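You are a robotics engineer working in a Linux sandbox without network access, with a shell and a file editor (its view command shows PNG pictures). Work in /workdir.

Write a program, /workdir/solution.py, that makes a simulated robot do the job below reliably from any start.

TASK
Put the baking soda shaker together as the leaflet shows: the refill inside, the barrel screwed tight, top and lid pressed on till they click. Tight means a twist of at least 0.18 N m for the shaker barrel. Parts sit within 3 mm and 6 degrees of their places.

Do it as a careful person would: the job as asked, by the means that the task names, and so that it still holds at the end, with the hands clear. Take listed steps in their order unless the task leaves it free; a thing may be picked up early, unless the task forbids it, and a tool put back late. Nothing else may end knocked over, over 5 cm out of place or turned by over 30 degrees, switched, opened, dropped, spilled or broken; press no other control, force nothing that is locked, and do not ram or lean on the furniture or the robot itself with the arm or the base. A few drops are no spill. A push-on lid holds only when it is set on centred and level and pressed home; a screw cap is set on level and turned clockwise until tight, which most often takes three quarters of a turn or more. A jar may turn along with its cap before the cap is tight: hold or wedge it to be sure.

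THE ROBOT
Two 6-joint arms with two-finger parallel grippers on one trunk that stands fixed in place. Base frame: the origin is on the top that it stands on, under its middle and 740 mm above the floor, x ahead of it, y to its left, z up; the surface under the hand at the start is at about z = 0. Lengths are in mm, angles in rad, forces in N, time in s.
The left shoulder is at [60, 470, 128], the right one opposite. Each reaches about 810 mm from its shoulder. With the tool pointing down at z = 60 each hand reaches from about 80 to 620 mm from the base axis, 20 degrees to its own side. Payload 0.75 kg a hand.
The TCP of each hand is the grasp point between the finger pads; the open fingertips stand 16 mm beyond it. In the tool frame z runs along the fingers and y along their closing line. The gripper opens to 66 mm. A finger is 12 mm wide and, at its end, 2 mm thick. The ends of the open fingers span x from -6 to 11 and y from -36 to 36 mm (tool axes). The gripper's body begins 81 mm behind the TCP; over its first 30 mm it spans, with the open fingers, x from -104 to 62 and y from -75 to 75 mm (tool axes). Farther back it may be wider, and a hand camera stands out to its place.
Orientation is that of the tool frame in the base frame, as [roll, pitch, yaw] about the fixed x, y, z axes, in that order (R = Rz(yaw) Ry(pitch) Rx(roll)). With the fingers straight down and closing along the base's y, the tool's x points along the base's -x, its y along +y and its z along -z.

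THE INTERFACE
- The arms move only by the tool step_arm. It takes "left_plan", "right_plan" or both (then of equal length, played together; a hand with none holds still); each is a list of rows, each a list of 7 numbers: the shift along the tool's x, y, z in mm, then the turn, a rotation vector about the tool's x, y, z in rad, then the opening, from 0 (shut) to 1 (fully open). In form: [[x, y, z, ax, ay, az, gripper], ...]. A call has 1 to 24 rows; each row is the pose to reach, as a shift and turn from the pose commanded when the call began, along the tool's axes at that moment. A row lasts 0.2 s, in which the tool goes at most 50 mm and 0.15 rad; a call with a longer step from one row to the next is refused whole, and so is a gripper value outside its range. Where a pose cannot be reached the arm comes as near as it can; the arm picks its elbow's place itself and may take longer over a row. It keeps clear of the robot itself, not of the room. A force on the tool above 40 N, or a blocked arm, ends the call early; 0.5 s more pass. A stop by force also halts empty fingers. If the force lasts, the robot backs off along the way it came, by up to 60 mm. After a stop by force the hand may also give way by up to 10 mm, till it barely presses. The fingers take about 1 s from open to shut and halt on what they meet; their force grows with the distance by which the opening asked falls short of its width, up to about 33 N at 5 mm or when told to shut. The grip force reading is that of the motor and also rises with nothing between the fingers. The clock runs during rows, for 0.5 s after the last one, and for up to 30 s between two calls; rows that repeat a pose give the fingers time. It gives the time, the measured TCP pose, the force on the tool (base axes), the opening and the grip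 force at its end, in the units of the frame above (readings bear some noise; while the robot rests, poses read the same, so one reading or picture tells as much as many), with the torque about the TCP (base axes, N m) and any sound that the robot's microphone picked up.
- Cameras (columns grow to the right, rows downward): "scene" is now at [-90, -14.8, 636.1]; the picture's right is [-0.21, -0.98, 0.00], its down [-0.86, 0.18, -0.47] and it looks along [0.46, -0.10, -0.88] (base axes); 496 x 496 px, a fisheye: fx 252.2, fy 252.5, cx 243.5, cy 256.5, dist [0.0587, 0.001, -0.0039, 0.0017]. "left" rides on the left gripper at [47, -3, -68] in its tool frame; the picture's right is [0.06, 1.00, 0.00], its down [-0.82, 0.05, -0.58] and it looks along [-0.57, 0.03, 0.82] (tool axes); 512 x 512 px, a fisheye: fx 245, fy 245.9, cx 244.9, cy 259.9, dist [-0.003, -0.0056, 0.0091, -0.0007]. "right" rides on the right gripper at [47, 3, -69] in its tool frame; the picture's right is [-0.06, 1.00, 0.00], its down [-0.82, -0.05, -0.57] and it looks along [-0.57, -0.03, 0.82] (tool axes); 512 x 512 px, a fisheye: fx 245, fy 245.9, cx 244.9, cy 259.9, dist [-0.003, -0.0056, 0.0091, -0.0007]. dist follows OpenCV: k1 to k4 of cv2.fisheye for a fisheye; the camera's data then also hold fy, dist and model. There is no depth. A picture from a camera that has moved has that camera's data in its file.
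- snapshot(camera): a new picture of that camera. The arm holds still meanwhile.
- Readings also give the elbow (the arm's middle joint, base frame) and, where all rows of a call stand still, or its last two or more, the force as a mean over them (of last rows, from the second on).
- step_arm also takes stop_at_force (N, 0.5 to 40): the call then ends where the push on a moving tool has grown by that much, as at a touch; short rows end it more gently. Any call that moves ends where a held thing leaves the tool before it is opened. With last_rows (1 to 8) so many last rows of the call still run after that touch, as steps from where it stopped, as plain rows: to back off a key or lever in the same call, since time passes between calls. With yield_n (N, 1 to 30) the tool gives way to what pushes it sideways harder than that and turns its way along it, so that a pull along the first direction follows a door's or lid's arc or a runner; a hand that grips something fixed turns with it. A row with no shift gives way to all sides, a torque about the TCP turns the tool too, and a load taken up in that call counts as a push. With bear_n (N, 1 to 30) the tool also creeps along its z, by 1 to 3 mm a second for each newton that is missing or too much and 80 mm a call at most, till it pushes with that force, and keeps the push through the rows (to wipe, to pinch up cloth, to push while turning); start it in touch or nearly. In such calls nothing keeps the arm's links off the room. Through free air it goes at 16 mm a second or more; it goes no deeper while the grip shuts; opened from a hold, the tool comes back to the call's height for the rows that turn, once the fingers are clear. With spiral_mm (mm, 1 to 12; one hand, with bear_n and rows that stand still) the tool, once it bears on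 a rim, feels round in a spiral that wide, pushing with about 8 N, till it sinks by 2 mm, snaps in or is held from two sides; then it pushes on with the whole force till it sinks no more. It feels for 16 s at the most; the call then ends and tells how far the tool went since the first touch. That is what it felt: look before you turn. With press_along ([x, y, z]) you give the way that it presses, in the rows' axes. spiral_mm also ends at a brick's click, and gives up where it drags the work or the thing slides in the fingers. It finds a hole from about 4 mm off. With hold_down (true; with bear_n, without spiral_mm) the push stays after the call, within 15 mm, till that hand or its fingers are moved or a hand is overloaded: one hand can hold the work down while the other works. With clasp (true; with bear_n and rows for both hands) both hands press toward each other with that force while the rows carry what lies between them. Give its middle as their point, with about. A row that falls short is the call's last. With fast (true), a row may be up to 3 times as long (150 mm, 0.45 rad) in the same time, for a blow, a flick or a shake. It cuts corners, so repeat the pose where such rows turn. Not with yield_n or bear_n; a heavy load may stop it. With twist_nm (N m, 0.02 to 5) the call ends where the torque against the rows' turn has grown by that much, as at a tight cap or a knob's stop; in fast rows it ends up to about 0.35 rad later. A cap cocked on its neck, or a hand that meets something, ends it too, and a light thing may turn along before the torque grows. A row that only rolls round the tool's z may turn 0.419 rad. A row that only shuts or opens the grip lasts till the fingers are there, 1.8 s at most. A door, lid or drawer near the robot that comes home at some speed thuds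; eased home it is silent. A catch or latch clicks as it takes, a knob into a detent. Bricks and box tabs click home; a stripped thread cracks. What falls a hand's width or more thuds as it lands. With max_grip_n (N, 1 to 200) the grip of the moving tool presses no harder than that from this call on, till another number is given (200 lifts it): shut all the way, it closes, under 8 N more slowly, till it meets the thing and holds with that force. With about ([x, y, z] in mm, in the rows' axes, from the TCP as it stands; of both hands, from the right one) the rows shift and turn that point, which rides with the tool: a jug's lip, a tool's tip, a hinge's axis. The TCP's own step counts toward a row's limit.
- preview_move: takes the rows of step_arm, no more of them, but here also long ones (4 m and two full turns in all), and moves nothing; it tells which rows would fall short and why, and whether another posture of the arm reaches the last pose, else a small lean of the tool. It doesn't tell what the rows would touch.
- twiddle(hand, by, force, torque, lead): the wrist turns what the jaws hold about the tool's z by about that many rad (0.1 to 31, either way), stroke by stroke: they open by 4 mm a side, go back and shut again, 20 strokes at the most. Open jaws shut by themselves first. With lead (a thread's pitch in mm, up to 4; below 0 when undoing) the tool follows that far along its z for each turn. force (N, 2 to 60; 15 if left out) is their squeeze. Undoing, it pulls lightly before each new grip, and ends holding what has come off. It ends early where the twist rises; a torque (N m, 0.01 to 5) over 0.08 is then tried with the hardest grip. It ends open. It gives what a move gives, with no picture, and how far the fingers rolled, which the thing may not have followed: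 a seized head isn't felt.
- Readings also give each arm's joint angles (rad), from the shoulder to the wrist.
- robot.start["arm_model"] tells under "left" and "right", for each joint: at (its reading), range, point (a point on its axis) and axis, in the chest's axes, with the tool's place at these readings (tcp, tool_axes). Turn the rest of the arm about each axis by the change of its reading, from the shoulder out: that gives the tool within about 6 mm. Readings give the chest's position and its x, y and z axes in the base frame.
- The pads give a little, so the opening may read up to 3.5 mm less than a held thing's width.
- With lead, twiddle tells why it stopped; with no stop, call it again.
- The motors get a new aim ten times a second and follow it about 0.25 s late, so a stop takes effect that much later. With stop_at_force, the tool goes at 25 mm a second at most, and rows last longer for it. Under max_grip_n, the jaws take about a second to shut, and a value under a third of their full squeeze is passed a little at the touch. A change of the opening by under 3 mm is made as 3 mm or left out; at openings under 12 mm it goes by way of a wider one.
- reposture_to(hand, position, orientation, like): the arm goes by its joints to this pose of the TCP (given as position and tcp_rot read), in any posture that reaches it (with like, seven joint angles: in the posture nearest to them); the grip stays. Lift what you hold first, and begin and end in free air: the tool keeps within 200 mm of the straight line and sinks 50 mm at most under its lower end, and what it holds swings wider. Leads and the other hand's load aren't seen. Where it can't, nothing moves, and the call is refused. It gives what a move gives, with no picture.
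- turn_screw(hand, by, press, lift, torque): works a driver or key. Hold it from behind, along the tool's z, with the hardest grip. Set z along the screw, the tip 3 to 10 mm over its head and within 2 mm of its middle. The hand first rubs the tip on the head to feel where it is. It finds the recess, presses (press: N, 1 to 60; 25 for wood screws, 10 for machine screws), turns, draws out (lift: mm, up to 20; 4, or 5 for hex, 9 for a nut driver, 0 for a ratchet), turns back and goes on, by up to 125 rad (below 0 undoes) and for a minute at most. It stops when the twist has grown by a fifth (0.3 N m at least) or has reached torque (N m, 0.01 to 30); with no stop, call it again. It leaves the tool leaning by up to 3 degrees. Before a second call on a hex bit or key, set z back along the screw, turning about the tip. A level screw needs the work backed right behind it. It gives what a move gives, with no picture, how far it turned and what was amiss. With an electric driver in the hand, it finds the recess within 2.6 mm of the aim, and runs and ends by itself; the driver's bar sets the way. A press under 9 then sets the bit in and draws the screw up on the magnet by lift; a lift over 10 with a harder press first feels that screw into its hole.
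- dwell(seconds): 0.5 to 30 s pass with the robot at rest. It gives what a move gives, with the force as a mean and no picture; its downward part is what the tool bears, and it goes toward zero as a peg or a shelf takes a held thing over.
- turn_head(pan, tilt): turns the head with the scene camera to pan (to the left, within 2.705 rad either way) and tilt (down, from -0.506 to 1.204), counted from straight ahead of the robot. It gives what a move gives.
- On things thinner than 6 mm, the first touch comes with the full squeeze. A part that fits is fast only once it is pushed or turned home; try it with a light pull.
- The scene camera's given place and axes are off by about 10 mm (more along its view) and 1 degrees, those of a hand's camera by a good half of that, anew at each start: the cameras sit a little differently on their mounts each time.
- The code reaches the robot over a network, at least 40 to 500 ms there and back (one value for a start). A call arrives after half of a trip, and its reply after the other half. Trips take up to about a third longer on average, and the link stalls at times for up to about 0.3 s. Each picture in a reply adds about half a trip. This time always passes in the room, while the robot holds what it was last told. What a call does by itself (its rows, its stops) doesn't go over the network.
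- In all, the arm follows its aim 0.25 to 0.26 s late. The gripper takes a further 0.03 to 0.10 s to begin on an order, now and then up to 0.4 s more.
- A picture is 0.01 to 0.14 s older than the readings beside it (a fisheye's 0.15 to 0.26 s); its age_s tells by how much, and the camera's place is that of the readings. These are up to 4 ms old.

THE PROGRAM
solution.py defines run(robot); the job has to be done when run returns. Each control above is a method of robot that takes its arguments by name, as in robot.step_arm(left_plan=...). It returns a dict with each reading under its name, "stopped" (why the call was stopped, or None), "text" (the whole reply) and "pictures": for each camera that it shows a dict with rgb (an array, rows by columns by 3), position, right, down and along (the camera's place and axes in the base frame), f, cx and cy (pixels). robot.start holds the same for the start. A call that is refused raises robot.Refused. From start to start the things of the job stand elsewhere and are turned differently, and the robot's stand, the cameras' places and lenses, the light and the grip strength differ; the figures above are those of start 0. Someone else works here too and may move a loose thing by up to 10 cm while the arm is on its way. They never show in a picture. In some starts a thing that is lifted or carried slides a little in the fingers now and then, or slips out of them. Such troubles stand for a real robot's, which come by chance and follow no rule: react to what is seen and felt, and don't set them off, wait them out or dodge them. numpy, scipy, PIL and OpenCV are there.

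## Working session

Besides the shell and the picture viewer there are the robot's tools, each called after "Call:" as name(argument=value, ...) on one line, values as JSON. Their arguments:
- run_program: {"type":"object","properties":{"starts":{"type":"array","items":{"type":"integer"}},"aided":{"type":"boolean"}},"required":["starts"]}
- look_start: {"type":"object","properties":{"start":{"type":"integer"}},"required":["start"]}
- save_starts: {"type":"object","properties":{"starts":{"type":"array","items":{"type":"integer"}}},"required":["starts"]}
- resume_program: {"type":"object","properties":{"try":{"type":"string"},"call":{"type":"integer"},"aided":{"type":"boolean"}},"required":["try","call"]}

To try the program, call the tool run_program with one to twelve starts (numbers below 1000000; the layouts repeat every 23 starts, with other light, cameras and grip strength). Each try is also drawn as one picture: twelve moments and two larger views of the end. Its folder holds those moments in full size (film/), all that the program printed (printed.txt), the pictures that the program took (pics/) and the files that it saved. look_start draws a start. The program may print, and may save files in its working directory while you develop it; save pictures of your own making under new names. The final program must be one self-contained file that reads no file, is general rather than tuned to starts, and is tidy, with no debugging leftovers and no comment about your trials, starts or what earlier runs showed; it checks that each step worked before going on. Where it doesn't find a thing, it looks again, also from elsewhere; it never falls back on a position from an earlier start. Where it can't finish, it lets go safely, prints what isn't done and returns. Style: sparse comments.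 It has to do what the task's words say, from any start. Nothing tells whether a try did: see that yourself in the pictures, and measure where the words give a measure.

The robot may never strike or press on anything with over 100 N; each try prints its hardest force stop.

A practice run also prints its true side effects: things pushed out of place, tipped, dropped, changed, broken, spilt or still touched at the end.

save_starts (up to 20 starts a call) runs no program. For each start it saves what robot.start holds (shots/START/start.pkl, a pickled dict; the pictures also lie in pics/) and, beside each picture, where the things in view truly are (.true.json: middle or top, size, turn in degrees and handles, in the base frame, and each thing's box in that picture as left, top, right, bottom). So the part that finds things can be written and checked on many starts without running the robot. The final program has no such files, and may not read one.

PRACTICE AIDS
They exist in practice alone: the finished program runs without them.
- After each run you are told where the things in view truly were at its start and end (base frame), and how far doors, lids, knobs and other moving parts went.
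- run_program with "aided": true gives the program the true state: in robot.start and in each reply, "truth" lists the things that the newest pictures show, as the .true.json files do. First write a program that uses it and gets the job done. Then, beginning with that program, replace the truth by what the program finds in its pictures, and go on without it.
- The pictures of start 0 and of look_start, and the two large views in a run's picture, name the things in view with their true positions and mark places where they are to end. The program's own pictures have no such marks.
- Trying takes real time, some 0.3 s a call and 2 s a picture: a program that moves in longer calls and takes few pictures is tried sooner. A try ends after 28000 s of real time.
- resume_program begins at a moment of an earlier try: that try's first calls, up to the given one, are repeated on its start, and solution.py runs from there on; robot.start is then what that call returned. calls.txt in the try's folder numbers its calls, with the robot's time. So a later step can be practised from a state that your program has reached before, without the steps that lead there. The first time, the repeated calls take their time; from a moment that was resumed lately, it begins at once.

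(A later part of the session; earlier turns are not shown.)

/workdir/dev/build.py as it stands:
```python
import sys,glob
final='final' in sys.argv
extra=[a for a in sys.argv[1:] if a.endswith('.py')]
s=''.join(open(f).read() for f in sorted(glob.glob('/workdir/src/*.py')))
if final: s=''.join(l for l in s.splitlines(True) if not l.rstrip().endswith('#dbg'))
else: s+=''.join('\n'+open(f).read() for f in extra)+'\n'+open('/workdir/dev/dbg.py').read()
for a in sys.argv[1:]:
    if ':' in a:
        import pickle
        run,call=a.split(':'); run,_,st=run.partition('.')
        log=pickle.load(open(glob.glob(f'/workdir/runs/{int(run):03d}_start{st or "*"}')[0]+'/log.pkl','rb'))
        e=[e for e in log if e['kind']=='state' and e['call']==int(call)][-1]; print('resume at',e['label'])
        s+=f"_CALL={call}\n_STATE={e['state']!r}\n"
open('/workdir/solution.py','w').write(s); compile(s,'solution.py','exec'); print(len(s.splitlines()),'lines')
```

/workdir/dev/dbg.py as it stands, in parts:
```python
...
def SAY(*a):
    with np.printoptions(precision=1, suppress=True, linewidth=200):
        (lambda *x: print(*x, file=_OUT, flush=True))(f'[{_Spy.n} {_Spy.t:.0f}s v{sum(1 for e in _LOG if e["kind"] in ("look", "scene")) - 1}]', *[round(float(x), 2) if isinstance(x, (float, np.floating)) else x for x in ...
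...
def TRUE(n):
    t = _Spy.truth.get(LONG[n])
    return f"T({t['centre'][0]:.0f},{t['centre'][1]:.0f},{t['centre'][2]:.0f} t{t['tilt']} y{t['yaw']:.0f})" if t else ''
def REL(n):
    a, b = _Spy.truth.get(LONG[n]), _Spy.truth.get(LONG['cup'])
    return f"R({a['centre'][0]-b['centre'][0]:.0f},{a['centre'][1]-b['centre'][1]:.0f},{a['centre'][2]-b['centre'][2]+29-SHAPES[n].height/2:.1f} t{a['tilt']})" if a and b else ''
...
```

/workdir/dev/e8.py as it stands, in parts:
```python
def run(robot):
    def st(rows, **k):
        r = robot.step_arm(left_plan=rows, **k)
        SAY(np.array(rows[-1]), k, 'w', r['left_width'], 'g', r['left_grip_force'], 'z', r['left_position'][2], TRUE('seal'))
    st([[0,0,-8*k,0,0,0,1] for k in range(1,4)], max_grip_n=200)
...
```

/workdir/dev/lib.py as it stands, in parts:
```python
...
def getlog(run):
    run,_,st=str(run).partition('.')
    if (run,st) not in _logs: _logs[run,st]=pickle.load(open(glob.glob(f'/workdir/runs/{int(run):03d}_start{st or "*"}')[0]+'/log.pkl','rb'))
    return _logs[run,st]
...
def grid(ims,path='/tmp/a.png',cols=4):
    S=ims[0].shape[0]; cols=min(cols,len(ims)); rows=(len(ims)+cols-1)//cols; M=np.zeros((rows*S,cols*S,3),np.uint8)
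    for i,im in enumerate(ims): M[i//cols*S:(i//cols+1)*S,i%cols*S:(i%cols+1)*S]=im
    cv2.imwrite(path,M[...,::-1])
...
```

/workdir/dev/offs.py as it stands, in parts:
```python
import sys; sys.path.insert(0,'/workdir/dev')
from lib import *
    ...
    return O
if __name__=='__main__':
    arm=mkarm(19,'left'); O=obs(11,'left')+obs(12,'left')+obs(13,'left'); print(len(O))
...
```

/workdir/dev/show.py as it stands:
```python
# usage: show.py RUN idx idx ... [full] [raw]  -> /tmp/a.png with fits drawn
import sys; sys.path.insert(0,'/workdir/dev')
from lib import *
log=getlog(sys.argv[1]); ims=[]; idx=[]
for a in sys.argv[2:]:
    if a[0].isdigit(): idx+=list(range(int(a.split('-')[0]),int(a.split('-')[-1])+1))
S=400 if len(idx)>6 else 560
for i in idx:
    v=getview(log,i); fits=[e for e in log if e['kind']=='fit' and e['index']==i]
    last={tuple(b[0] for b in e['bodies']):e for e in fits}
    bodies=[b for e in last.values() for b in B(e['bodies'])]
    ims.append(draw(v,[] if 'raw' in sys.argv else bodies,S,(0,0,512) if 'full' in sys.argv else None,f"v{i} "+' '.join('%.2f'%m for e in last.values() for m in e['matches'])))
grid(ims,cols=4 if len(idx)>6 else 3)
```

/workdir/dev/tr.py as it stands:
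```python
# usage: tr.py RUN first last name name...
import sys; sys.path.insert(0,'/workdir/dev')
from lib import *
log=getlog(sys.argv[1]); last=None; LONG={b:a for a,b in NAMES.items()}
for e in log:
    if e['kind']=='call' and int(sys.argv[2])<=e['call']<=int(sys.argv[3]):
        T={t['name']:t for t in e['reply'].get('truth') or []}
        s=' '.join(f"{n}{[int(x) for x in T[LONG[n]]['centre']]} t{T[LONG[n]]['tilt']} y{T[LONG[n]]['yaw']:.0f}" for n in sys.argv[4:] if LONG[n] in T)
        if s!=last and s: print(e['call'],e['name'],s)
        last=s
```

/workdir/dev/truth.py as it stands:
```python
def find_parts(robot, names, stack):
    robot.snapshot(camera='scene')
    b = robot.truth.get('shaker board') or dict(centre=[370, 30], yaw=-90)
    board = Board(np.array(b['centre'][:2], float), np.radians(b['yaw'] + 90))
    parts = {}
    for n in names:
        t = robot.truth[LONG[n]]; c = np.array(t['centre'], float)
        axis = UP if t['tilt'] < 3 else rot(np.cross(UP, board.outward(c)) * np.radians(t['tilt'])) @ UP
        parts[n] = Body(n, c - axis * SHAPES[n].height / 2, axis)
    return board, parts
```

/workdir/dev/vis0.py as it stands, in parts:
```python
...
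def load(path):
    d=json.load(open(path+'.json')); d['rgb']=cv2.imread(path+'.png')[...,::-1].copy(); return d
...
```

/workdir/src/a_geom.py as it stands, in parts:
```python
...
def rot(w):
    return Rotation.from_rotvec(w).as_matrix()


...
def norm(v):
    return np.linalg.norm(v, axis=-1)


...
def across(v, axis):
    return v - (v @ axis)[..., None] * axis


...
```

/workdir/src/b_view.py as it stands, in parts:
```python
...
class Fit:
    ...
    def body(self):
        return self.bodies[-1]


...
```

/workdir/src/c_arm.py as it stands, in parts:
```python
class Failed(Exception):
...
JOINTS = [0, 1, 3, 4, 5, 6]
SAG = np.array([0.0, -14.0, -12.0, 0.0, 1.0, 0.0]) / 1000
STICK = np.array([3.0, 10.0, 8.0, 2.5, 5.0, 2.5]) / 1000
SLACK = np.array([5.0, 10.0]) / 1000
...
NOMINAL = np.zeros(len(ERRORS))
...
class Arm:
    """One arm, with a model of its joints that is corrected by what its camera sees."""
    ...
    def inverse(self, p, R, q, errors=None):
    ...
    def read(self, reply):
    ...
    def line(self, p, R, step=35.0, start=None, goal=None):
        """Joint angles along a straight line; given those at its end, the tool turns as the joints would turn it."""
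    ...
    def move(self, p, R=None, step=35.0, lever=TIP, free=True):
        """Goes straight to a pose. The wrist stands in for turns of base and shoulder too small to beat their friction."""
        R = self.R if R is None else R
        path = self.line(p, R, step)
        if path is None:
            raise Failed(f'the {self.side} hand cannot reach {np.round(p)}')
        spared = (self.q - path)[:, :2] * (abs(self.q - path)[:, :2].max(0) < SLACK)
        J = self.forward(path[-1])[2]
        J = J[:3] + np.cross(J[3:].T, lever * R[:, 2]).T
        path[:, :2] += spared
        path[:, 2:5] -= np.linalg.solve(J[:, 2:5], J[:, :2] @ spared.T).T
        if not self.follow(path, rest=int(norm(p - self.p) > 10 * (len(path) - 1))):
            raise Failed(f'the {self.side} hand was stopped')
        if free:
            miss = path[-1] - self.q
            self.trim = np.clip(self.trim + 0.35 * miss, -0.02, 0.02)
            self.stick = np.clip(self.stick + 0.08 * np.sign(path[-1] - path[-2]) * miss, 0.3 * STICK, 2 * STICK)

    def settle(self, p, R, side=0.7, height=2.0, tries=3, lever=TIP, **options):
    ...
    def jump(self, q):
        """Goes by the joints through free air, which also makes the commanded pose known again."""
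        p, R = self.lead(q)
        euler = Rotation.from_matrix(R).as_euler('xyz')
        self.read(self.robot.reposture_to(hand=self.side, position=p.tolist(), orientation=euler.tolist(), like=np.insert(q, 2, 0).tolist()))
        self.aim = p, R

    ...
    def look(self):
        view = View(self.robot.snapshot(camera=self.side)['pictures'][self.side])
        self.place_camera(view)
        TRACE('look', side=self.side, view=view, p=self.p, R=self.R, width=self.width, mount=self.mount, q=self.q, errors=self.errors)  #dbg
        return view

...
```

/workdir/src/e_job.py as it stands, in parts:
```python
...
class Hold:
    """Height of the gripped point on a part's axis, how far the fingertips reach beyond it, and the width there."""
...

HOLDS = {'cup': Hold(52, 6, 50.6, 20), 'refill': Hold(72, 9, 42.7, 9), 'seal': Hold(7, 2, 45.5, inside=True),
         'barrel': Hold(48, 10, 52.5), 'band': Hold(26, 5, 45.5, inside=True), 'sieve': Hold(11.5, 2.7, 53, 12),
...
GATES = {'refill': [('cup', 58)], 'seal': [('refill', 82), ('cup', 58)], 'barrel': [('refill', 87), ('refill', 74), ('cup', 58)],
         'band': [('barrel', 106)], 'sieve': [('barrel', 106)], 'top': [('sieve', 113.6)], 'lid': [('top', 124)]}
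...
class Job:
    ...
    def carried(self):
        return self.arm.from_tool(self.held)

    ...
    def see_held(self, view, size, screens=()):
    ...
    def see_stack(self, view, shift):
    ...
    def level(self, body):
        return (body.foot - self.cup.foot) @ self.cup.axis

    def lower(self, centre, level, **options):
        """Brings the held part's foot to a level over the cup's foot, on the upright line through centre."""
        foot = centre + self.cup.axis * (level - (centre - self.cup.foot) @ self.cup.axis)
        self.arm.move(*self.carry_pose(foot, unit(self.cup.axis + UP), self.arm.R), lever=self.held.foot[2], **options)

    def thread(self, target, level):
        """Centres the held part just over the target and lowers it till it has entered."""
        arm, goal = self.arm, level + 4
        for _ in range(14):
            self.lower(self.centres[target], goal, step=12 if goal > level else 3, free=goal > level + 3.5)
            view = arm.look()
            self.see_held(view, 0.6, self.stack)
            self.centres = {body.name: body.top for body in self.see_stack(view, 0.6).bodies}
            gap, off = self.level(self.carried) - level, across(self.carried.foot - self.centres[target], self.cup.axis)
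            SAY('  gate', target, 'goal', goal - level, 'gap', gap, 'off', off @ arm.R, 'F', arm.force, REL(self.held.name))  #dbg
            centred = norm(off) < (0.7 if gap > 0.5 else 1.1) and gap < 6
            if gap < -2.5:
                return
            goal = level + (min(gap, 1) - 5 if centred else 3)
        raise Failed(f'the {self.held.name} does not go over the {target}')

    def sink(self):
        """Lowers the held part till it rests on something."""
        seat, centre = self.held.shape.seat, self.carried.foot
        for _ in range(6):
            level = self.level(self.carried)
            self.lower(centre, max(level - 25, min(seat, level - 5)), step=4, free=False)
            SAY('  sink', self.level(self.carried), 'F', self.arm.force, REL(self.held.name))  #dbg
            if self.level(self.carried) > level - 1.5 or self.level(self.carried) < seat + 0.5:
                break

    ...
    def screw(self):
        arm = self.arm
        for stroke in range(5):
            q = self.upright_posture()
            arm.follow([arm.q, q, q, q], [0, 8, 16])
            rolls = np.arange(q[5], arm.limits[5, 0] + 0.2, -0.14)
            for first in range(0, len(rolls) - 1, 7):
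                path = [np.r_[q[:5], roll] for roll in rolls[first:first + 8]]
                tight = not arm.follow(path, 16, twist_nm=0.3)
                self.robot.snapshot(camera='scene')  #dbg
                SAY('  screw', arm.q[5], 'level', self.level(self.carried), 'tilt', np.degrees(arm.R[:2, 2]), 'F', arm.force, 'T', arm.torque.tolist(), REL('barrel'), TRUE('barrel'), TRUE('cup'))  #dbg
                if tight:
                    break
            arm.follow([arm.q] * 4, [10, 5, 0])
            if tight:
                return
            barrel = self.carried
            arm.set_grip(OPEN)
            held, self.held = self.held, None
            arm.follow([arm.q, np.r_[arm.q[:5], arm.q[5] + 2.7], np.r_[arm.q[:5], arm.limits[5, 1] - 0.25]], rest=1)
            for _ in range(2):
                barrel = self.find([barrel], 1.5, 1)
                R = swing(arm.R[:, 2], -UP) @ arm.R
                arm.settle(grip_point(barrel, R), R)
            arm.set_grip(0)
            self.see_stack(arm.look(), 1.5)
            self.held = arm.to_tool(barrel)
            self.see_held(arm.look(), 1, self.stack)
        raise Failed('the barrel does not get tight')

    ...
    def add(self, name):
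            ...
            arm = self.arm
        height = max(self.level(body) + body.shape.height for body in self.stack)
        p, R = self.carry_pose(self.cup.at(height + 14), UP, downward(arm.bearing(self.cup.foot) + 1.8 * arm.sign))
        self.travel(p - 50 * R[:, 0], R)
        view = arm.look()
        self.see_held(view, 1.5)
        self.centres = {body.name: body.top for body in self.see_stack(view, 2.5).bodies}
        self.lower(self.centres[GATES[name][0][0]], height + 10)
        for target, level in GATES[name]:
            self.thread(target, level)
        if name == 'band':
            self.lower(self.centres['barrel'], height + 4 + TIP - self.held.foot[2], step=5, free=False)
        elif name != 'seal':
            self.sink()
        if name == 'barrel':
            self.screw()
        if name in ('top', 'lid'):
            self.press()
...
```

```bash
cd /workdir; cat dev/offs.py | head -20; cat > dev/fric.py <<'E'
import sys; sys.path.insert(0,'/workdir/dev')
from lib import *
class Rb: pass
rb=Rb(); rb.start=pickle.load(open('shots/19/start.pkl','rb'))
def series(run,side):
    arm=Arm(rb,side); out=[]; aim=None
    for e in getlog(run):
        if e['kind']=='state':
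            st=pickle.loads(e['state'])[0][2]; a=[x[2] for x in st['arms'] if x[2]['side']==side][0]
            if aim is None: aim=a['aim']; arm.q=a['q']
        if e['kind']!='call' or e['name']=='snapshot': continue
        r=dict(e['reply'],text=''); a=e['args']; q0=arm.q.copy(); arm.read(r)
        if e['name']=='reposture_to' and a['hand']==side: aim=np.array(a['position']),Rotation.from_euler('xyz',a['orientation']).as_matrix()
        if e['name']=='step_arm' and side+'_plan' in a and aim is not None:
            c0=arm.inverse(*aim,q0,NOMINAL)
            row=np.array(a[side+'_plan'][-1]); aim=aim[0]+aim[1]@row[:3],aim[1]@rot(row[3:6])
            c=arm.inverse(*aim,arm.q,NOMINAL)
            if c is not None and c0 is not None: out.append(dict(call=e['call'],q0=q0,q=arm.q.copy(),c0=c0,c=c,rows=len(a[side+'_plan']),t=r['time_s'],reach=norm((arm.p-arm.shoulder)[:2])))
    return out
if __name__=='__main__':
    D=[d for run in sys.argv[1:] for d in series(run,'left')]
    D=[d for d in D if d['reach']>470 and abs(d['q'][5]-D[-1]['q'][5])<0.5]
    ims=[]
    for j in range(6):
        im=np.full((450,450,3),255,np.uint8); k=5.5
        for g in range(-40,41,10):
            cv2.line(im,(int(225+k*g),0),(int(225+k*g),450),(220,220,220) if g else (0,0,0)); cv2.line(im,(0,int(225+k*g)),(450,int(225+k*g)),(220,220,220) if g else (0,0,0))
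        for d in D:
            x=(d['c']-d['q0']-SAG*[1,d['reach']/450,1,1,1,1])[j]*1000; y=(d['q']-d['q0'])[j]*1000
            if abs(x)<40: cv2.circle(im,(int(225+k*x),int(225-k*y)),2,(255,0,0) if d['rows']==1 else (0,0,255),-1)
        cv2.putText(im,f'joint {j}',(5,15),0,0.5,(0,0,0)); ims.append(im)
    grid(ims,cols=3); print(len(D))
E
python3 dev/fric.py 19 20 23
```

```text
import sys; sys.path.insert(0,'/workdir/dev')
from lib import *
from scipy.optimize import least_squares
class Rb: pass
def mkarm(start,side):
    r=Rb(); r.start=pickle.load(open(f'/workdir/shots/{start}/start.pkl','rb')); r.start.setdefault('text',''); return Arm(r,side)
def obs(run,side):
    log=getlog(run); truth={}; O=[]; look=None; lastq=None; way=np.zeros(6)
    for e in log:
        if e['kind']=='call':
            for t in e['reply'].get('truth') or []: truth[NAMES[t['name']]]=t
        if e['kind']=='move' and e['side']==side: way=np.where(abs(e['got']-e['start'])>0.003,np.sign(e['got']-e['start']),way)
        if e['kind']=='look': look=e
        if e['kind']=='fit' and look['side']==side and e['matches'][0]>0.55:
            b=B(e['bodies'])[0]; t=truth[b.name]
            if t['tilt']>0 or t['foot_top_z'][0]>10: continue
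            O.append(dict(run=run,i=e['index'],name=b.name,q=look['q'],mid=look['R'].T@(b.top-look['p']),axis=look['R'].T@b.axis,c=np.array(t['centre'])+UP*b.shape.height/2,way=way.copy()))
    return O
if __name__=='__main__':
    arm=mkarm(19,'left'); O=obs(11,'left')+obs(12,'left')+obs(13,'left'); print(len(O))
97
```

View /tmp/a.png

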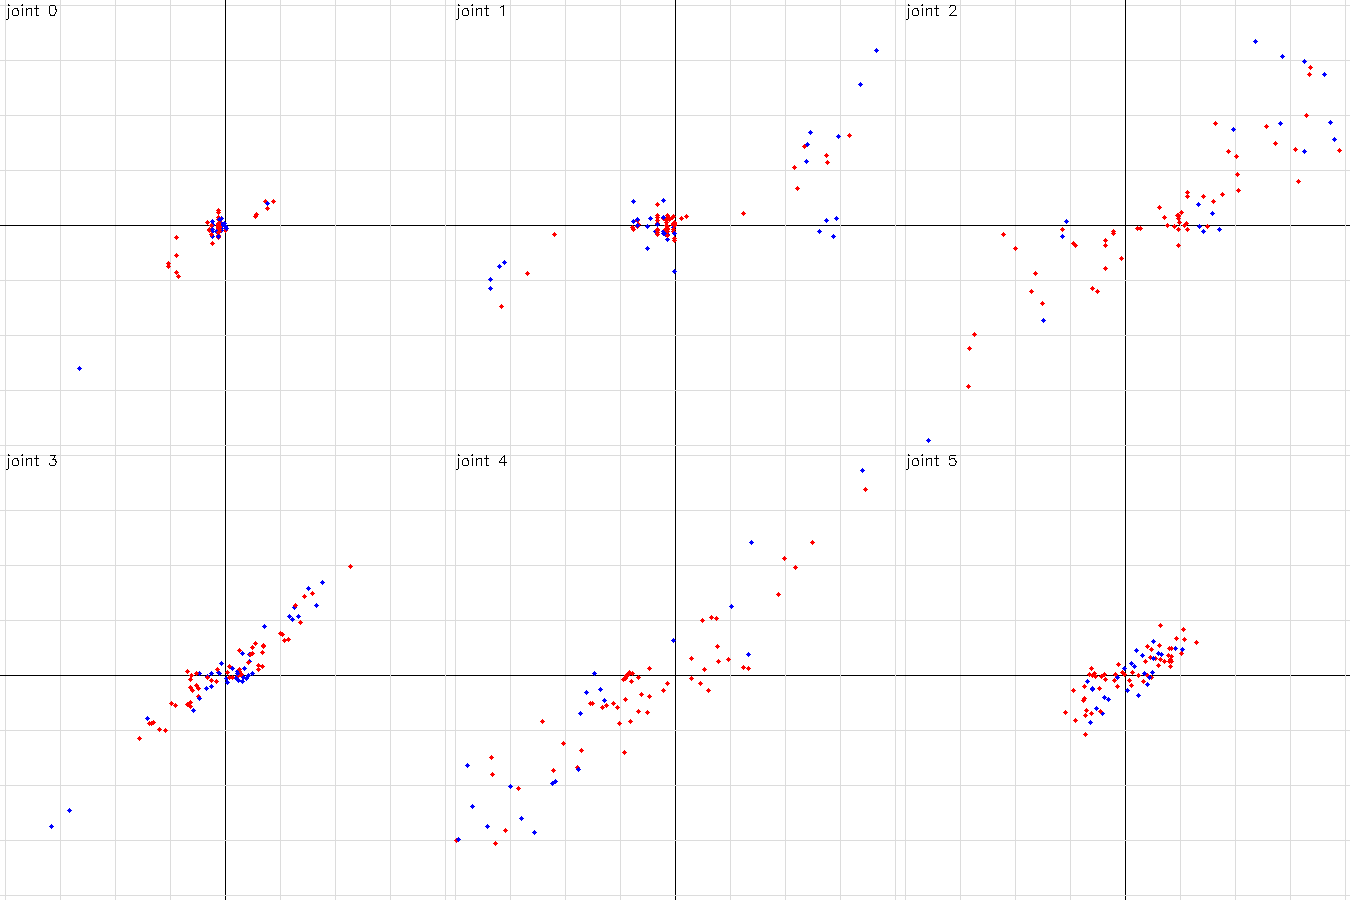

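```bash
cd /workdir; python3 - <<'E'
import sys; sys.path.insert(0,'dev')
from lib import *
for e in getlog('22')[:30]:
    if e['kind']=='call' and e['name']=='step_arm':
        r=e['reply']; print(e['call'],len(e['args']['left_plan']),np.round(e['args']['left_plan'][-1],2).tolist(),r['time_s'],r['left_position'],r['left_tcp_rot'],r['left_joint angles'])
E
```

```text
1 3 [0, 0, -24, 0, 0, 0, 1] 146.8 [305.7, 399.3, 46.9] [-3.084, -0.021, 0.85] [0.312, -0.101, 0.0, 2.34, -0.052, 0.946, -1.948]
2 1 [0.0, 0.0, 0.0, 0.0, 0.0, 0.0, 0.55] 148.2 [306.0, 398.8, 47.4] [-3.086, -0.021, 0.85] [0.314, -0.101, 0.0, 2.339, -0.052, 0.946, -1.946]
3 3 [0.0, 0.0, 24.0, 0.0, 0.0, 0.0, 0.55] 149.5 [310.7, 397.0, 31.2] [-3.105, -0.028, 0.847] [0.314, -0.058, 0.0, 2.36, -0.054, 0.862, -1.944]
4 1 [0.0, 0.0, 0.0, 0.0, 0.0, 0.0, 0.7] 150.7 [310.4, 397.6, 30.1] [-3.103, -0.026, 0.846] [0.312, -0.054, 0.0, 2.36, -0.054, 0.862, -1.946]
5 1 [0.0, 0.0, 0.0, 0.0, 0.0, 0.0, 0.7] 151.6 [310.4, 397.7, 30.0] [-3.102, -0.026, 0.846] [0.312, -0.054, 0.0, 2.361, -0.054, 0.862, -1.946]
7 4 [0.0, 0.0, -20.0, 0.0, 0.0, 0.0, 0.7] 153.6 [307.3, 399.0, 43.1] [-3.082, -0.021, 0.847] [0.312, -0.084, 0.0, 2.34, -0.054, 0.934, -1.95]
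9 16 [0.0, 0.0, 0.0, 0.0, 0.0, 0.0, 0.7] 157.9 [307.9, 398.7, 43.9] [-3.084, -0.021, 0.847] [0.312, -0.086, 0.0, 2.337, -0.054, 0.935, -1.95]
10 16 [0.0, 0.0, 0.0, 0.0, 0.0, 0.0, 0.7] 161.9 [308.3, 398.8, 44.4] [-3.086, -0.021, 0.847] [0.312, -0.087, 0.0, 2.335, -0.052, 0.935, -1.95]
11 16 [0.0, 0.0, 0.0, 0.0, 0.0, 0.0, 0.7] 165.8 [308.6, 398.6, 44.9] [-3.087, -0.022, 0.846] [0.312, -0.087, 0.0, 2.335, -0.052, 0.935, -1.95]
12 1 [0.0, 0.0, 0.0, 0.0, 0.0, 0.0, 0.55] 167.0 [308.7, 398.7, 45.0] [-3.087, -0.021, 0.843] [0.312, -0.087, 0.0, 2.335, -0.052, 0.937, -1.955]
13 4 [0.0, 0.0, 20.0, 0.0, 0.0, 0.0, 0.55] 168.5 [310.4, 397.6, 30.5] [-3.105, -0.026, 0.846] [0.312, -0.058, 0.0, 2.363, -0.052, 0.859, -1.948]
14 1 [0.0, 0.0, 0.0, 0.0, 0.0, 0.0, 0.74] 169.7 [310.3, 397.6, 30.2] [-3.105, -0.026, 0.851] [0.312, -0.056, 0.0, 2.363, -0.052, 0.859, -1.944]
15 1 [0.0, 0.0, 0.0, 0.0, 0.0, 0.0, 0.74] 170.7 [310.3, 397.6, 30.2] [-3.105, -0.026, 0.851] [0.312, -0.056, 0.0, 2.361, -0.052, 0.859, -1.944]
17 4 [0.0, 0.0, -20.0, 0.0, 0.0, 0.0, 0.74] 172.5 [305.8, 399.3, 42.0] [-3.081, -0.019, 0.855] [0.312, -0.086, 0.0, 2.344, -0.052, 0.932, -1.943]
19 16 [0.0, 0.0, 0.0, 0.0, 0.0, 0.0, 0.74] 176.9 [306.6, 398.8, 43.0] [-3.082, -0.019, 0.855] [0.312, -0.087, 0.0, 2.342, -0.052, 0.932, -1.943]
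20 16 [0.0, 0.0, 0.0, 0.0, 0.0, 0.0, 0.74] 180.8 [306.9, 398.8, 43.5] [-3.084, -0.019, 0.855] [0.312, -0.087, 0.0, 2.34, -0.052, 0.934, -1.943]
21 16 [0.0, 0.0, 0.0, 0.0, 0.0, 0.0, 0.74] 184.8 [307.2, 398.7, 43.9] [-3.086, -0.021, 0.855] [0.312, -0.089, 0.0, 2.34, -0.051, 0.934, -1.943]
22 1 [0.0, 0.0, 0.0, 0.0, 0.0, 0.0, 0.55] 185.9 [307.4, 398.6, 44.6] [-3.087, -0.021, 0.851] [0.312, -0.091, 0.0, 2.34, -0.051, 0.934, -1.946]
23 4 [0.0, 0.0, 20.0, 0.0, 0.0, 0.0, 0.55] 187.5 [309.5, 398.0, 31.5] [-3.101, -0.024, 0.852] [0.311, -0.059, 0.0, 2.361, -0.051, 0.867, -1.948]
24 1 [0.0, 0.0, 0.0, 0.0, 0.0, 0.0, 0.79] 193.3 [309.8, 398.1, 31.0] [-3.105, -0.028, 0.85] [0.311, -0.059, 0.0, 2.363, -0.054, 0.862, -1.944]
25 1 [0.0, 0.0, 0.0, 0.0, 0.0, 0.0, 0.79] 194.2 [309.8, 398.1, 31.0] [-3.105, -0.028, 0.85] [0.311, -0.059, 0.0, 2.363, -0.054, 0.862, -1.944]
27 4 [0.0, 0.0, -20.0, 0.0, 0.0, 0.0, 0.79] 196.1 [307.5, 399.4, 41.2] [-3.084, -0.021, 0.852] [0.311, -0.082, 0.0, 2.344, -0.054, 0.923, -1.946]
29 16 [0.0, 0.0, 0.0, 0.0, 0.0, 0.0, 0.79] 200.5 [308.3, 399.1, 42.0] [-3.086, -0.023, 0.852] [0.311, -0.082, 0.0, 2.34, -0.054, 0.925, -1.946]
30 16 [0.0, 0.0, 0.0, 0.0, 0.0, 0.0, 0.79] 204.4 [308.6, 398.7, 42.9] [-3.088, -0.023, 0.852] [0.311, -0.084, 0.0, 2.34, -0.054, 0.927, -1.946]
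```

```bash
cd /workdir; python3 - <<'E'
s=open('src/c_arm.py').read()
s=s.replace('''        if free:
            miss = path[-1] - self.q
            self.trim = np.clip(self.trim + 0.35 * miss, -0.02, 0.02)
            self.stick = np.clip(self.stick + 0.08 * np.sign(path[-1] - path[-2]) * miss, 0.3 * STICK, 2 * STICK)
''','''        self.miss = path[-1] - self.q, np.sign(path[-1] - path[-2])
        if free:
            self.learn()

    def learn(self):
        """Adapts to what the last move, made in free air, fell short by."""
        miss, way = self.miss
        self.trim = np.clip(self.trim + 0.25 * miss, -0.02, 0.02)
        self.stick = np.clip(self.stick + 0.08 * way * miss, 0.5 * STICK, 2 * STICK)
''')
s=s.replace("SAG = np.array([0.0, -14.0, -12.0, 0.0, 1.0, 0.0]) / 1000\nSTICK = np.array([3.0, 10.0, 8.0, 2.5, 5.0, 2.5]) / 1000","SAG = np.array([0.0, -14.0, -12.0, 0.0, 1.0, 0.0]) / 1000\nSTICK = np.array([3.5, 11.0, 9.0, 3.0, 5.0, 2.5]) / 1000")
open('src/c_arm.py','w').write(s)
s=open('src/e_job.py').read()
a=s.index('    def thread('); b=s.index('    def sink(')
s=s[:a]+'''    def thread(self, target, level, play):
        """Centres the held part just over the target and lowers it, again and again till it has entered."""
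        arm, goal = self.arm, level + 4
        for _ in range(24):
            self.lower(self.centres[target], goal, step=12 if goal > level else 3, free=False)
            view = arm.look()
            self.see_held(view, 0.6, self.stack)
            self.centres = {body.name: body.top for body in self.see_stack(view, 0.6).bodies}
            gap, off = self.level(self.carried) - level, across(self.carried.foot - self.centres[target], self.cup.axis)
            SAY('  gate', target, 'goal', goal - level, 'gap', gap, 'off', off @ arm.R, 'F', arm.force, REL(self.held.name))  #dbg
            if gap < -2.2:
                return
            if goal > level and gap > 1.5:
                arm.learn()
            if goal > level:
                goal = level + (-4.5 if norm(off) < play + 0.5 else 3)
            else:
                goal = level + (gap - 5 if norm(off) < 0.7 * play and goal > level - 5 else 3)
        raise Failed(f'the {self.held.name} does not go over the {target}')

'''+s[b:]
a=s.index('GATES = '); b=s.index('POSTS = ')
s=s[:a]+'''GATES = {'refill': [('cup', 58, 2.0)], 'seal': [('refill', 82, 1.8), ('cup', 58, 1.3)],
         'barrel': [('refill', 87, 3.0), ('refill', 74, 1.8), ('cup', 58, 1.0)], 'band': [('barrel', 106, 1.5)],
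         'sieve': [('barrel', 106, 2.0)], 'top': [('sieve', 113.6, 1.0)], 'lid': [('top', 124, 1.0)]}
'''+s[b:]
s=s.replace('''        for target, level in GATES[name]:
            self.thread(target, level)''','''        for gate in GATES[name]:
            self.thread(*gate)''')
s=s.replace("Hold(7, 2, 45.5, inside=True)","Hold(7, 3, 45.5, inside=True)")
open('src/e_job.py','w').write(s)
E
python3 dev/build.py dev/truth.py 19:139
```

```text
resume at seal
1190 lines
```

Call:
resume_program(try="019_start19", call=139, aided=true)

```text
start 19: the program ran to its end; ended at 271 s after 42 calls; force stops 0; side effects: sh seal is still touched; picture: runs/024_start19/film.png
truly, at the start (base frame, mm): shaker cup middle [254.0, 125.0, 38.0], turned 15.0 degrees; baking soda refill middle [256.0, 251.0, 50.0], turned 135.0 degrees; shaker seal middle [306.0, 396.0, 13.0], turned -92.0 degrees; grip band middle [280.0, 0.0, 23.0], turned -22.0 degrees; lump sieve middle [197.0, -228.0, 17.0], turned 31.0 degrees; shaker barrel middle [218.0, 374.0, 38.0], turned -32.0 degrees; sprinkler top middle [298.0, -173.0, 25.0], turned 11.0 degrees; shaker lid middle [109.0, 76.0, 6.0], turned -167.0 degrees; shaker board middle [357.0, 84.0, 5.0], turned -92.0 degrees; shaker leaflet middle [677.0, 80.0, 133.0], turned -90.0 degrees
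truly, at the end (base frame, mm): shaker cup middle [225.0, -5.0, 38.0], turned 11.0 degrees; baking soda refill middle [225.0, -5.0, 55.0], turned -146.0 degrees; shaker seal middle [194.0, 62.0, 98.0], turned -16.0 degrees; grip band middle [375.0, 124.0, 23.0], turned -6.0 degrees; lump sieve middle [197.0, -228.0, 17.0], turned 31.0 degrees; shaker barrel middle [218.0, 374.0, 38.0], turned -32.0 degrees; sprinkler top middle [298.0, -173.0, 25.0], turned 11.0 degrees; shaker lid middle [109.0, 76.0, 6.0], turned -167.0 degrees; shaker board middle [357.0, 84.0, 5.0], turned -92.0 degrees
me == 'cup' else job.add(name)
                                        ~~~~~~~^^^^^^
  File "solution.py", line 1080, in add
    self.inspect()
    ~~~~~~~~~~~~^^
  File "solution.py", line 1050, in inspect
    raise Failed(f'the {part.name} is not seated')
<run_path>.Failed: the seal is not seated

real 96 cpu 6
```

```bash
cd /workdir; cat runs/024_start19/say.txt | grep -v '  find\|  stack\|  held' | cut -c1-220
```

```text
[139 0s v-1] CHECK seal
[139 0s v-1] grip plan seal left room 28.78 lean 0.0 q [ 0.3 -0.1  2.4 -0.1  0.9 -2.2]
[139 0s v-1] travel left [304.4 394.8  68. ] room 27.2 z 117.61 23
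[150 214s v3]   miss [ 0.1 -1.2  0.6]
[152 222s v3] gripped seal 44.6 0.1
[154 223s v4] CHECK holding seal
[154 223s v4] travel left [266.8  17.  126.4] room 36.89 z 150.0 46
[162 241s v6]   gate refill goal 4 gap 2.22 off [-5.2  1.  -0.4] F [ 3.5 -8.8  2.4] R(3,4,86.0 t3)
[164 243s v7]   gate refill goal 3 gap 2.79 off [-0.3 -0.6 -0. ] F [-1.   4.3 -1.4] R(0,0,86.0 t3)
[166 245s v8]   gate refill goal -4.5 gap -6.4 off [-0.3  0.4 -0. ] F [ 2.9 -8.2  2.6] R(-1,1,77.0 t3)
[168 247s v9]   gate cup goal 4 gap 0.15 off [0.2 1.3 0.1] F [-3.   6.1  1.2] R(-1,1,59.0 t2)
[170 249s v10]   gate cup goal -4.5 gap -2.16 off [ 0.3 -0.3  0. ] F [ 2.5 -7.8  2.8] R(0,0,56.0 t3)
[172 250s v11]   gate cup goal -7.16 gap -2.51 off [ 0.3 -0.7  0. ] F [ 2.8 -6.  10.2] R(0,-1,56.0 t4)
[176 261s v11] travel left [197.8  61.3 116.1] room 37.88 z 150.0 27
[181 271s v12] INSPECT seal 0.41 level 33.52 ang 2.22 off 2.29 R(-31,67,85.0 t7) T(225,-5,38 t0 y11)
[181 271s v12] FAILED seal the seal is not seated
[181 271s v12] Traceback (most recent call last):
  File "solution.py", line 1185, in run
    try: _run(_Spy(robot))
         ~~~~^^^^^^^^^^^^^
  File "solution.py", line 1096, in run
    job.set_cup() if name == 'cup' else job.add(name)
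                                        ~~~~~~~^^^^^^
  File "solution.py", line 1080, in add
    self.inspect()
    ~~~~~~~~~~~~^^
  File "solution.py", line 1050, in inspect
    raise Failed(f'the {part.name} is not seated')
<run_path>.Failed: the seal is not seated
```

```bash
cd /workdir; grep '  held' runs/024_start19/say.txt | cut -c1-150; python3 dev/tr.py 24 166 181 cup refill seal; python3 - <<'E'
import sys; sys.path.insert(0,'dev')
from lib import *
for e in getlog('24'):
    if e['kind']=='call' and e['name']=='step_arm' and e['call']>168:
        r=e['reply']; print(e['call'],len(e['args']['left_plan']),np.round(e['args']['left_plan'][-1],2).tolist(),r['time_s'],r['left_position'],r['left_width'],r['left_grip_force'])
E
python3 dev/show.py 24 9 11 12 raw
```

```text
[154 223s v4]   held seal 0.69 foot [ 1.9 -0.4 18.9] axis [1.1 0.8] w 44.6
[159 238s v5]   held seal 0.67 foot [ 1.9 -0.5 20.5] axis [4.9 1.1] w 45.0
[162 241s v6]   held seal 0.67 foot [ 1.9 -0.5 20.6] axis [4.8 1.1] w 45.0
[164 243s v7]   held seal 0.69 foot [ 1.8 -0.5 20.7] axis [5.  1.2] w 45.0
[166 245s v8]   held seal 0.71 foot [ 1.9 -0.5 20.5] axis [4.5 1.2] w 45.0
[168 247s v9]   held seal 0.72 foot [ 1.8 -0.4 20.4] axis [5.7 1.2] w 45.0
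[170 249s v10]   held seal 0.7 foot [ 2.2 -0.5 19.9] axis [5.3 1.2] w 45.3
[172 250s v11]   held seal 0.66 foot [ 2.3 -0.6 20. ] axis [4.8 1.2] w 45.6
166 snapshot cup[222, -10, 38] t0 y8 refill[222, -9, 55] t0 y-142 seal[221, -9, 90] t3 y84
167 step_arm cup[222, -10, 38] t0 y8 refill[222, -9, 55] t0 y-142 seal[221, -9, 72] t2 y85
169 step_arm cup[222, -10, 38] t0 y8 refill[222, -9, 55] t0 y-142 seal[222, -10, 69] t3 y85
171 step_arm cup[222, -10, 38] t1 y8 refill[222, -9, 55] t1 y-142 seal[222, -11, 69] t4 y86
172 snapshot cup[222, -10, 38] t0 y8 refill[222, -9, 55] t0 y-142 seal[222, -11, 69] t4 y86
173 step_arm cup[222, -11, 38] t0 y10 refill[222, -10, 55] t0 y-142 seal[223, -11, 70] t7 y88
174 step_arm cup[222, -11, 38] t0 y10 refill[222, -10, 55] t0 y-142 seal[223, -11, 69] t6 y88
176 step_arm cup[225, -6, 71] t4 y11 refill[224, -7, 89] t3 y-141 seal[225, -8, 104] t5 y88
177 step_arm cup[225, -5, 38] t0 y11 refill[225, -5, 55] t0 y-146 seal[225, -8, 142] t6 y88
178 step_arm cup[225, -5, 38] t0 y11 refill[225, -5, 55] t0 y-146 seal[196, 54, 133] t8 y-4
179 step_arm cup[225, -5, 38] t0 y11 refill[225, -5, 55] t0 y-146 seal[193, 61, 133] t8 y-16
180 step_arm cup[225, -5, 38] t0 y11 refill[225, -5, 55] t0 y-146 seal[194, 61, 99] t7 y-16
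181 snapshot cup[225, -5, 38] t0 y11 refill[225, -5, 55] t0 y-146 seal[194, 62, 98] t7 y-16
169 2 [-1.78, -0.95, 0.73, 0.02, 0.02, 0.01, 0.83] 248.7 [231.7, -1.9, 82.1] 45.3 0.0
171 2 [0.38, 0.3, 3.82, 0.0, -0.01, -0.0, 0.83] 250.5 [232.1, -2.3, 81.8] 45.6 0.1
173 1 [0.0, 0.0, 0.0, 0.0, 0.0, 0.0, 0.63] 252.4 [230.7, -2.7, 81.7] 43.1 4.6
174 1 [0.0, 0.0, 0.0, 0.0, 0.0, 0.0, 0.79] 258.1 [230.6, -2.3, 81.6] 44.0 0.1
175 1 [0.0, 0.0, 0.0, 0.0, 0.0, 0.0, 0.79] 259.1 [230.6, -2.3, 81.6] 44.0 0.0
176 5 [-1.92, 0.52, -57.66, 0.03, 0.0, -0.01, 0.79] 260.9 [233.4, 0.5, 116.8] 43.4 0.1
177 3 [3.17, 2.07, -17.59, -0.04, -0.01, -0.0, 1.0] 262.5 [234.0, 0.6, 153.9] 43.7 0.0
178 24 [-5.7, 64.9, 3.25, -0.04, -0.1, 1.62, 1.0] 268.2 [207.4, 59.4, 146.9] 43.7 0.2
179 3 [7.94, 0.46, 0.41, -0.01, -0.0, 0.2, 1.0] 269.5 [204.0, 66.2, 146.6] 43.7 0.1
180 2 [-1.14, -1.32, 45.18, -0.0, 0.03, 0.01, 1.0] 270.7 [204.9, 66.3, 112.9] 44.0 0.0
```

View /tmp/a.png

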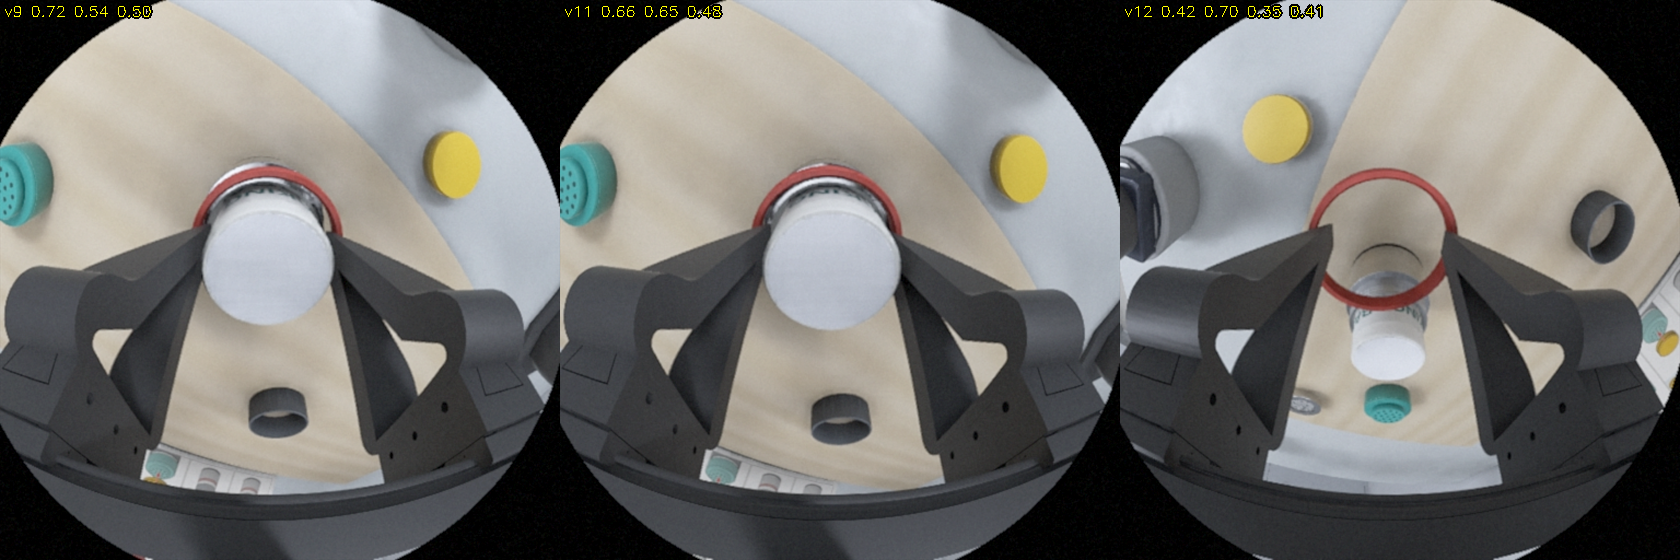

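```bash
cd /workdir; python3 - <<'E'
import sys; sys.path.insert(0,'dev')
from lib import *
for e in getlog('24'):
    if e['kind']=='call' and e['call']>170:
        print(e['call'],[t for t in e['reply'].get('truth') or [] if t['name']=='shaker seal'])
E
cat > dev/e8.py <<'E'
def run(robot):
    def st(rows, **k):
        r = robot.step_arm(left_plan=rows, **k)
        SAY(np.array(rows[-1]), k, 'w', r['left_width'], 'g', r['left_grip_force'], 'p', r['left_position'], r['left_ft_force'], TRUE('seal'), TRUE('cup'))
        robot.snapshot(camera='left')
    g = 41.6/66
    st([[0,0,0,0,0,0,g]]*5)
    st([[0,0,-4,0,0,0,g]]*3)
    st([[0,0,-3,0,0,0,g]]*3)
    st([[0,0,-3,0,0,0,g]]*3)
    st([[0,0,-3,0,0,0,g]]*3)
    st([[0,0,-3,0,0,0,g]]*3)
E
python3 dev/build.py dev/e8.py; head -5 runs/024_start19/calls.txt; tail -3 runs/024_start19/calls.txt
```

```text
171 [{'name': 'shaker seal', 'centre': [222.0, -11.0, 69.0], 'size': [59.0, 59.0, 8.0], 'yaw': 86.0, 'tilt': 4, 'foot_top_z': [62.0, 75.0]}]
172 [{'name': 'shaker seal', 'centre': [222.0, -11.0, 69.0], 'size': [59.0, 59.0, 8.0], 'yaw': 86.0, 'tilt': 4, 'foot_top_z': [62.0, 75.0]}]
173 [{'name': 'shaker seal', 'centre': [223.0, -11.0, 70.0], 'size': [59.0, 59.0, 8.0], 'yaw': 88.0, 'tilt': 7, 'foot_top_z': [62.0, 77.0]}]
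174 [{'name': 'shaker seal', 'centre': [223.0, -11.0, 69.0], 'size': [59.0, 59.0, 8.0], 'yaw': 88.0, 'tilt': 6, 'foot_top_z': [62.0, 77.0]}]
175 [{'name': 'shaker seal', 'centre': [223.0, -11.0, 69.0], 'size': [59.0, 59.0, 8.0], 'yaw': 88.0, 'tilt': 6, 'foot_top_z': [61.0, 77.0]}]
176 [{'name': 'shaker seal', 'centre': [225.0, -8.0, 104.0], 'size': [59.0, 59.0, 8.0], 'yaw': 88.0, 'tilt': 5, 'foot_top_z': [97.0, 112.0]}]
177 [{'name': 'shaker seal', 'centre': [225.0, -8.0, 142.0], 'size': [59.0, 59.0, 8.0], 'yaw': 88.0, 'tilt': 6, 'foot_top_z': [134.0, 149.0]}]
178 [{'name': 'shaker seal', 'centre': [196.0, 54.0, 133.0], 'size': [59.0, 59.0, 8.0], 'yaw': -4.0, 'tilt': 8, 'foot_top_z': [124.0, 143.0]}]
179 [{'name': 'shaker seal', 'centre': [193.0, 61.0, 133.0], 'size': [59.0, 59.0, 8.0], 'yaw': -16.0, 'tilt': 8, 'foot_top_z': [124.0, 142.0]}]
180 [{'name': 'shaker seal', 'centre': [194.0, 61.0, 99.0], 'size': [59.0, 59.0, 8.0], 'yaw': -16.0, 'tilt': 7, 'foot_top_z': [90.0, 108.0]}]
181 [{'name': 'shaker seal', 'centre': [194.0, 62.0, 98.0], 'size': [59.0, 59.0, 8.0], 'yaw': -16.0, 'tilt': 7, 'foot_top_z': [90.0, 107.0]}]
1190 lines
1 0.2 s snapshot
2 2.3 s reposture_to
3 2.6 s snapshot
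4 5.5 s reposture_to
5 6.8 s turn_head
179 269.5 s step_arm
180 270.7 s step_arm
181 271.0 s snapshot
```

Call:
resume_program(try="024_start19", call=173, aided=true)

```text
start 19: the program ran to its end; ended at 263 s after 12 calls; force stops 0; side effects: sh refill is still touched; sh seal is still touched; picture: runs/025_start19/film.png
truly, at the start (base frame, mm): shaker cup middle [254.0, 125.0, 38.0], turned 15.0 degrees; baking soda refill middle [256.0, 251.0, 50.0], turned 135.0 degrees; shaker seal middle [306.0, 396.0, 13.0], turned -92.0 degrees; grip band middle [280.0, 0.0, 23.0], turned -22.0 degrees; lump sieve middle [197.0, -228.0, 17.0], turned 31.0 degrees; shaker barrel middle [218.0, 374.0, 38.0], turned -32.0 degrees; sprinkler top middle [298.0, -173.0, 25.0], turned 11.0 degrees; shaker lid middle [109.0, 76.0, 6.0], turned -167.0 degrees; shaker board middle [357.0, 84.0, 5.0], turned -92.0 degrees; shaker leaflet middle [677.0, 80.0, 133.0], turned -90.0 degrees
truly, at the end (base frame, mm): shaker cup middle [221.0, -6.0, 42.0], turned 10.0 degrees; baking soda refill middle [221.0, -6.0, 60.0], turned -142.0 degrees; shaker seal middle [222.0, -8.0, 74.0], turned 88.0 degrees; grip band middle [375.0, 124.0, 23.0], turned -6.0 degrees; lump sieve middle [197.0, -228.0, 17.0], turned 31.0 degrees; shaker barrel middle [218.0, 374.0, 38.0], turned -32.0 degrees; sprinkler top middle [298.0, -173.0, 25.0], turned 11.0 degrees; shaker lid middle [109.0, 76.0, 6.0], turned -167.0 degrees; shaker board middle [357.0, 84.0, 5.0], turned -92.0 degrees
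real 22 cpu 0
```

```bash
cd /workdir; cat runs/025_start19/say.txt; python3 - <<'E'
import cv2,numpy as np,glob
fs=sorted(glob.glob('runs/025_start19/pics/*_left.png'))[-6:]; print(fs)
ims=[cv2.resize(cv2.imread(f)[120:320,145:345],(500,500),interpolation=cv2.INTER_CUBIC) for f in fs]
cv2.imwrite('/tmp/a.png',np.vstack([np.hstack(ims[:3]),np.hstack(ims[3:])]))
E
```

```text
[1 254s v-1] [0.  0.  0.  0.  0.  0.  0.6] {} w 43.1 g 4.5 p [230.6, -2.7, 81.2] [1.2, -2.7, 5.4] T(223,-11,70 t6 y88) T(222,-11,38 t0 y10)
[3 256s v-1] [ 0.   0.  -4.   0.   0.   0.   0.6] {} w 43.1 g 4.9 p [230.7, -2.6, 81.3] [-1.1, 0.7, 0.2] T(223,-11,70 t6 y88) T(222,-11,38 t0 y10)
[5 258s v-1] [ 0.   0.  -3.   0.   0.   0.   0.6] {} w 42.8 g 4.5 p [230.7, -0.3, 81.9] [-4.7, 11.4, -4.6] T(223,-9,70 t6 y88) T(222,-8,38 t0 y10)
[7 259s v-1] [ 0.   0.  -3.   0.   0.   0.   0.6] {} w 42.8 g 4.1 p [230.8, -0.3, 83.8] [-3.9, 10.9, -4.8] T(223,-9,72 t6 y88) T(222,-8,39 t2 y10)
[9 261s v-1] [ 0.   0.  -3.   0.   0.   0.   0.6] {} w 42.8 g 4.2 p [230.4, 0.8, 84.6] [-3.1, 7.9, -4.8] T(222,-8,73 t5 y88) T(221,-6,40 t3 y10)
[11 263s v-1] [ 0.   0.  -3.   0.   0.   0.   0.6] {} w 42.8 g 4.4 p [230.4, 1.0, 86.2] [-3.1, 8.5, -6.5] T(222,-8,74 t5 y88) T(221,-6,41 t3 y10)
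['runs/025_start19/pics/209_left.png', 'runs/025_start19/pics/211_left.png', 'runs/025_start19/pics/213_left.png', 'runs/025_start19/pics/215_left.png', 'runs/025_start19/pics/217_left.png', 'runs/025_start19/pics/219_left.png']
```

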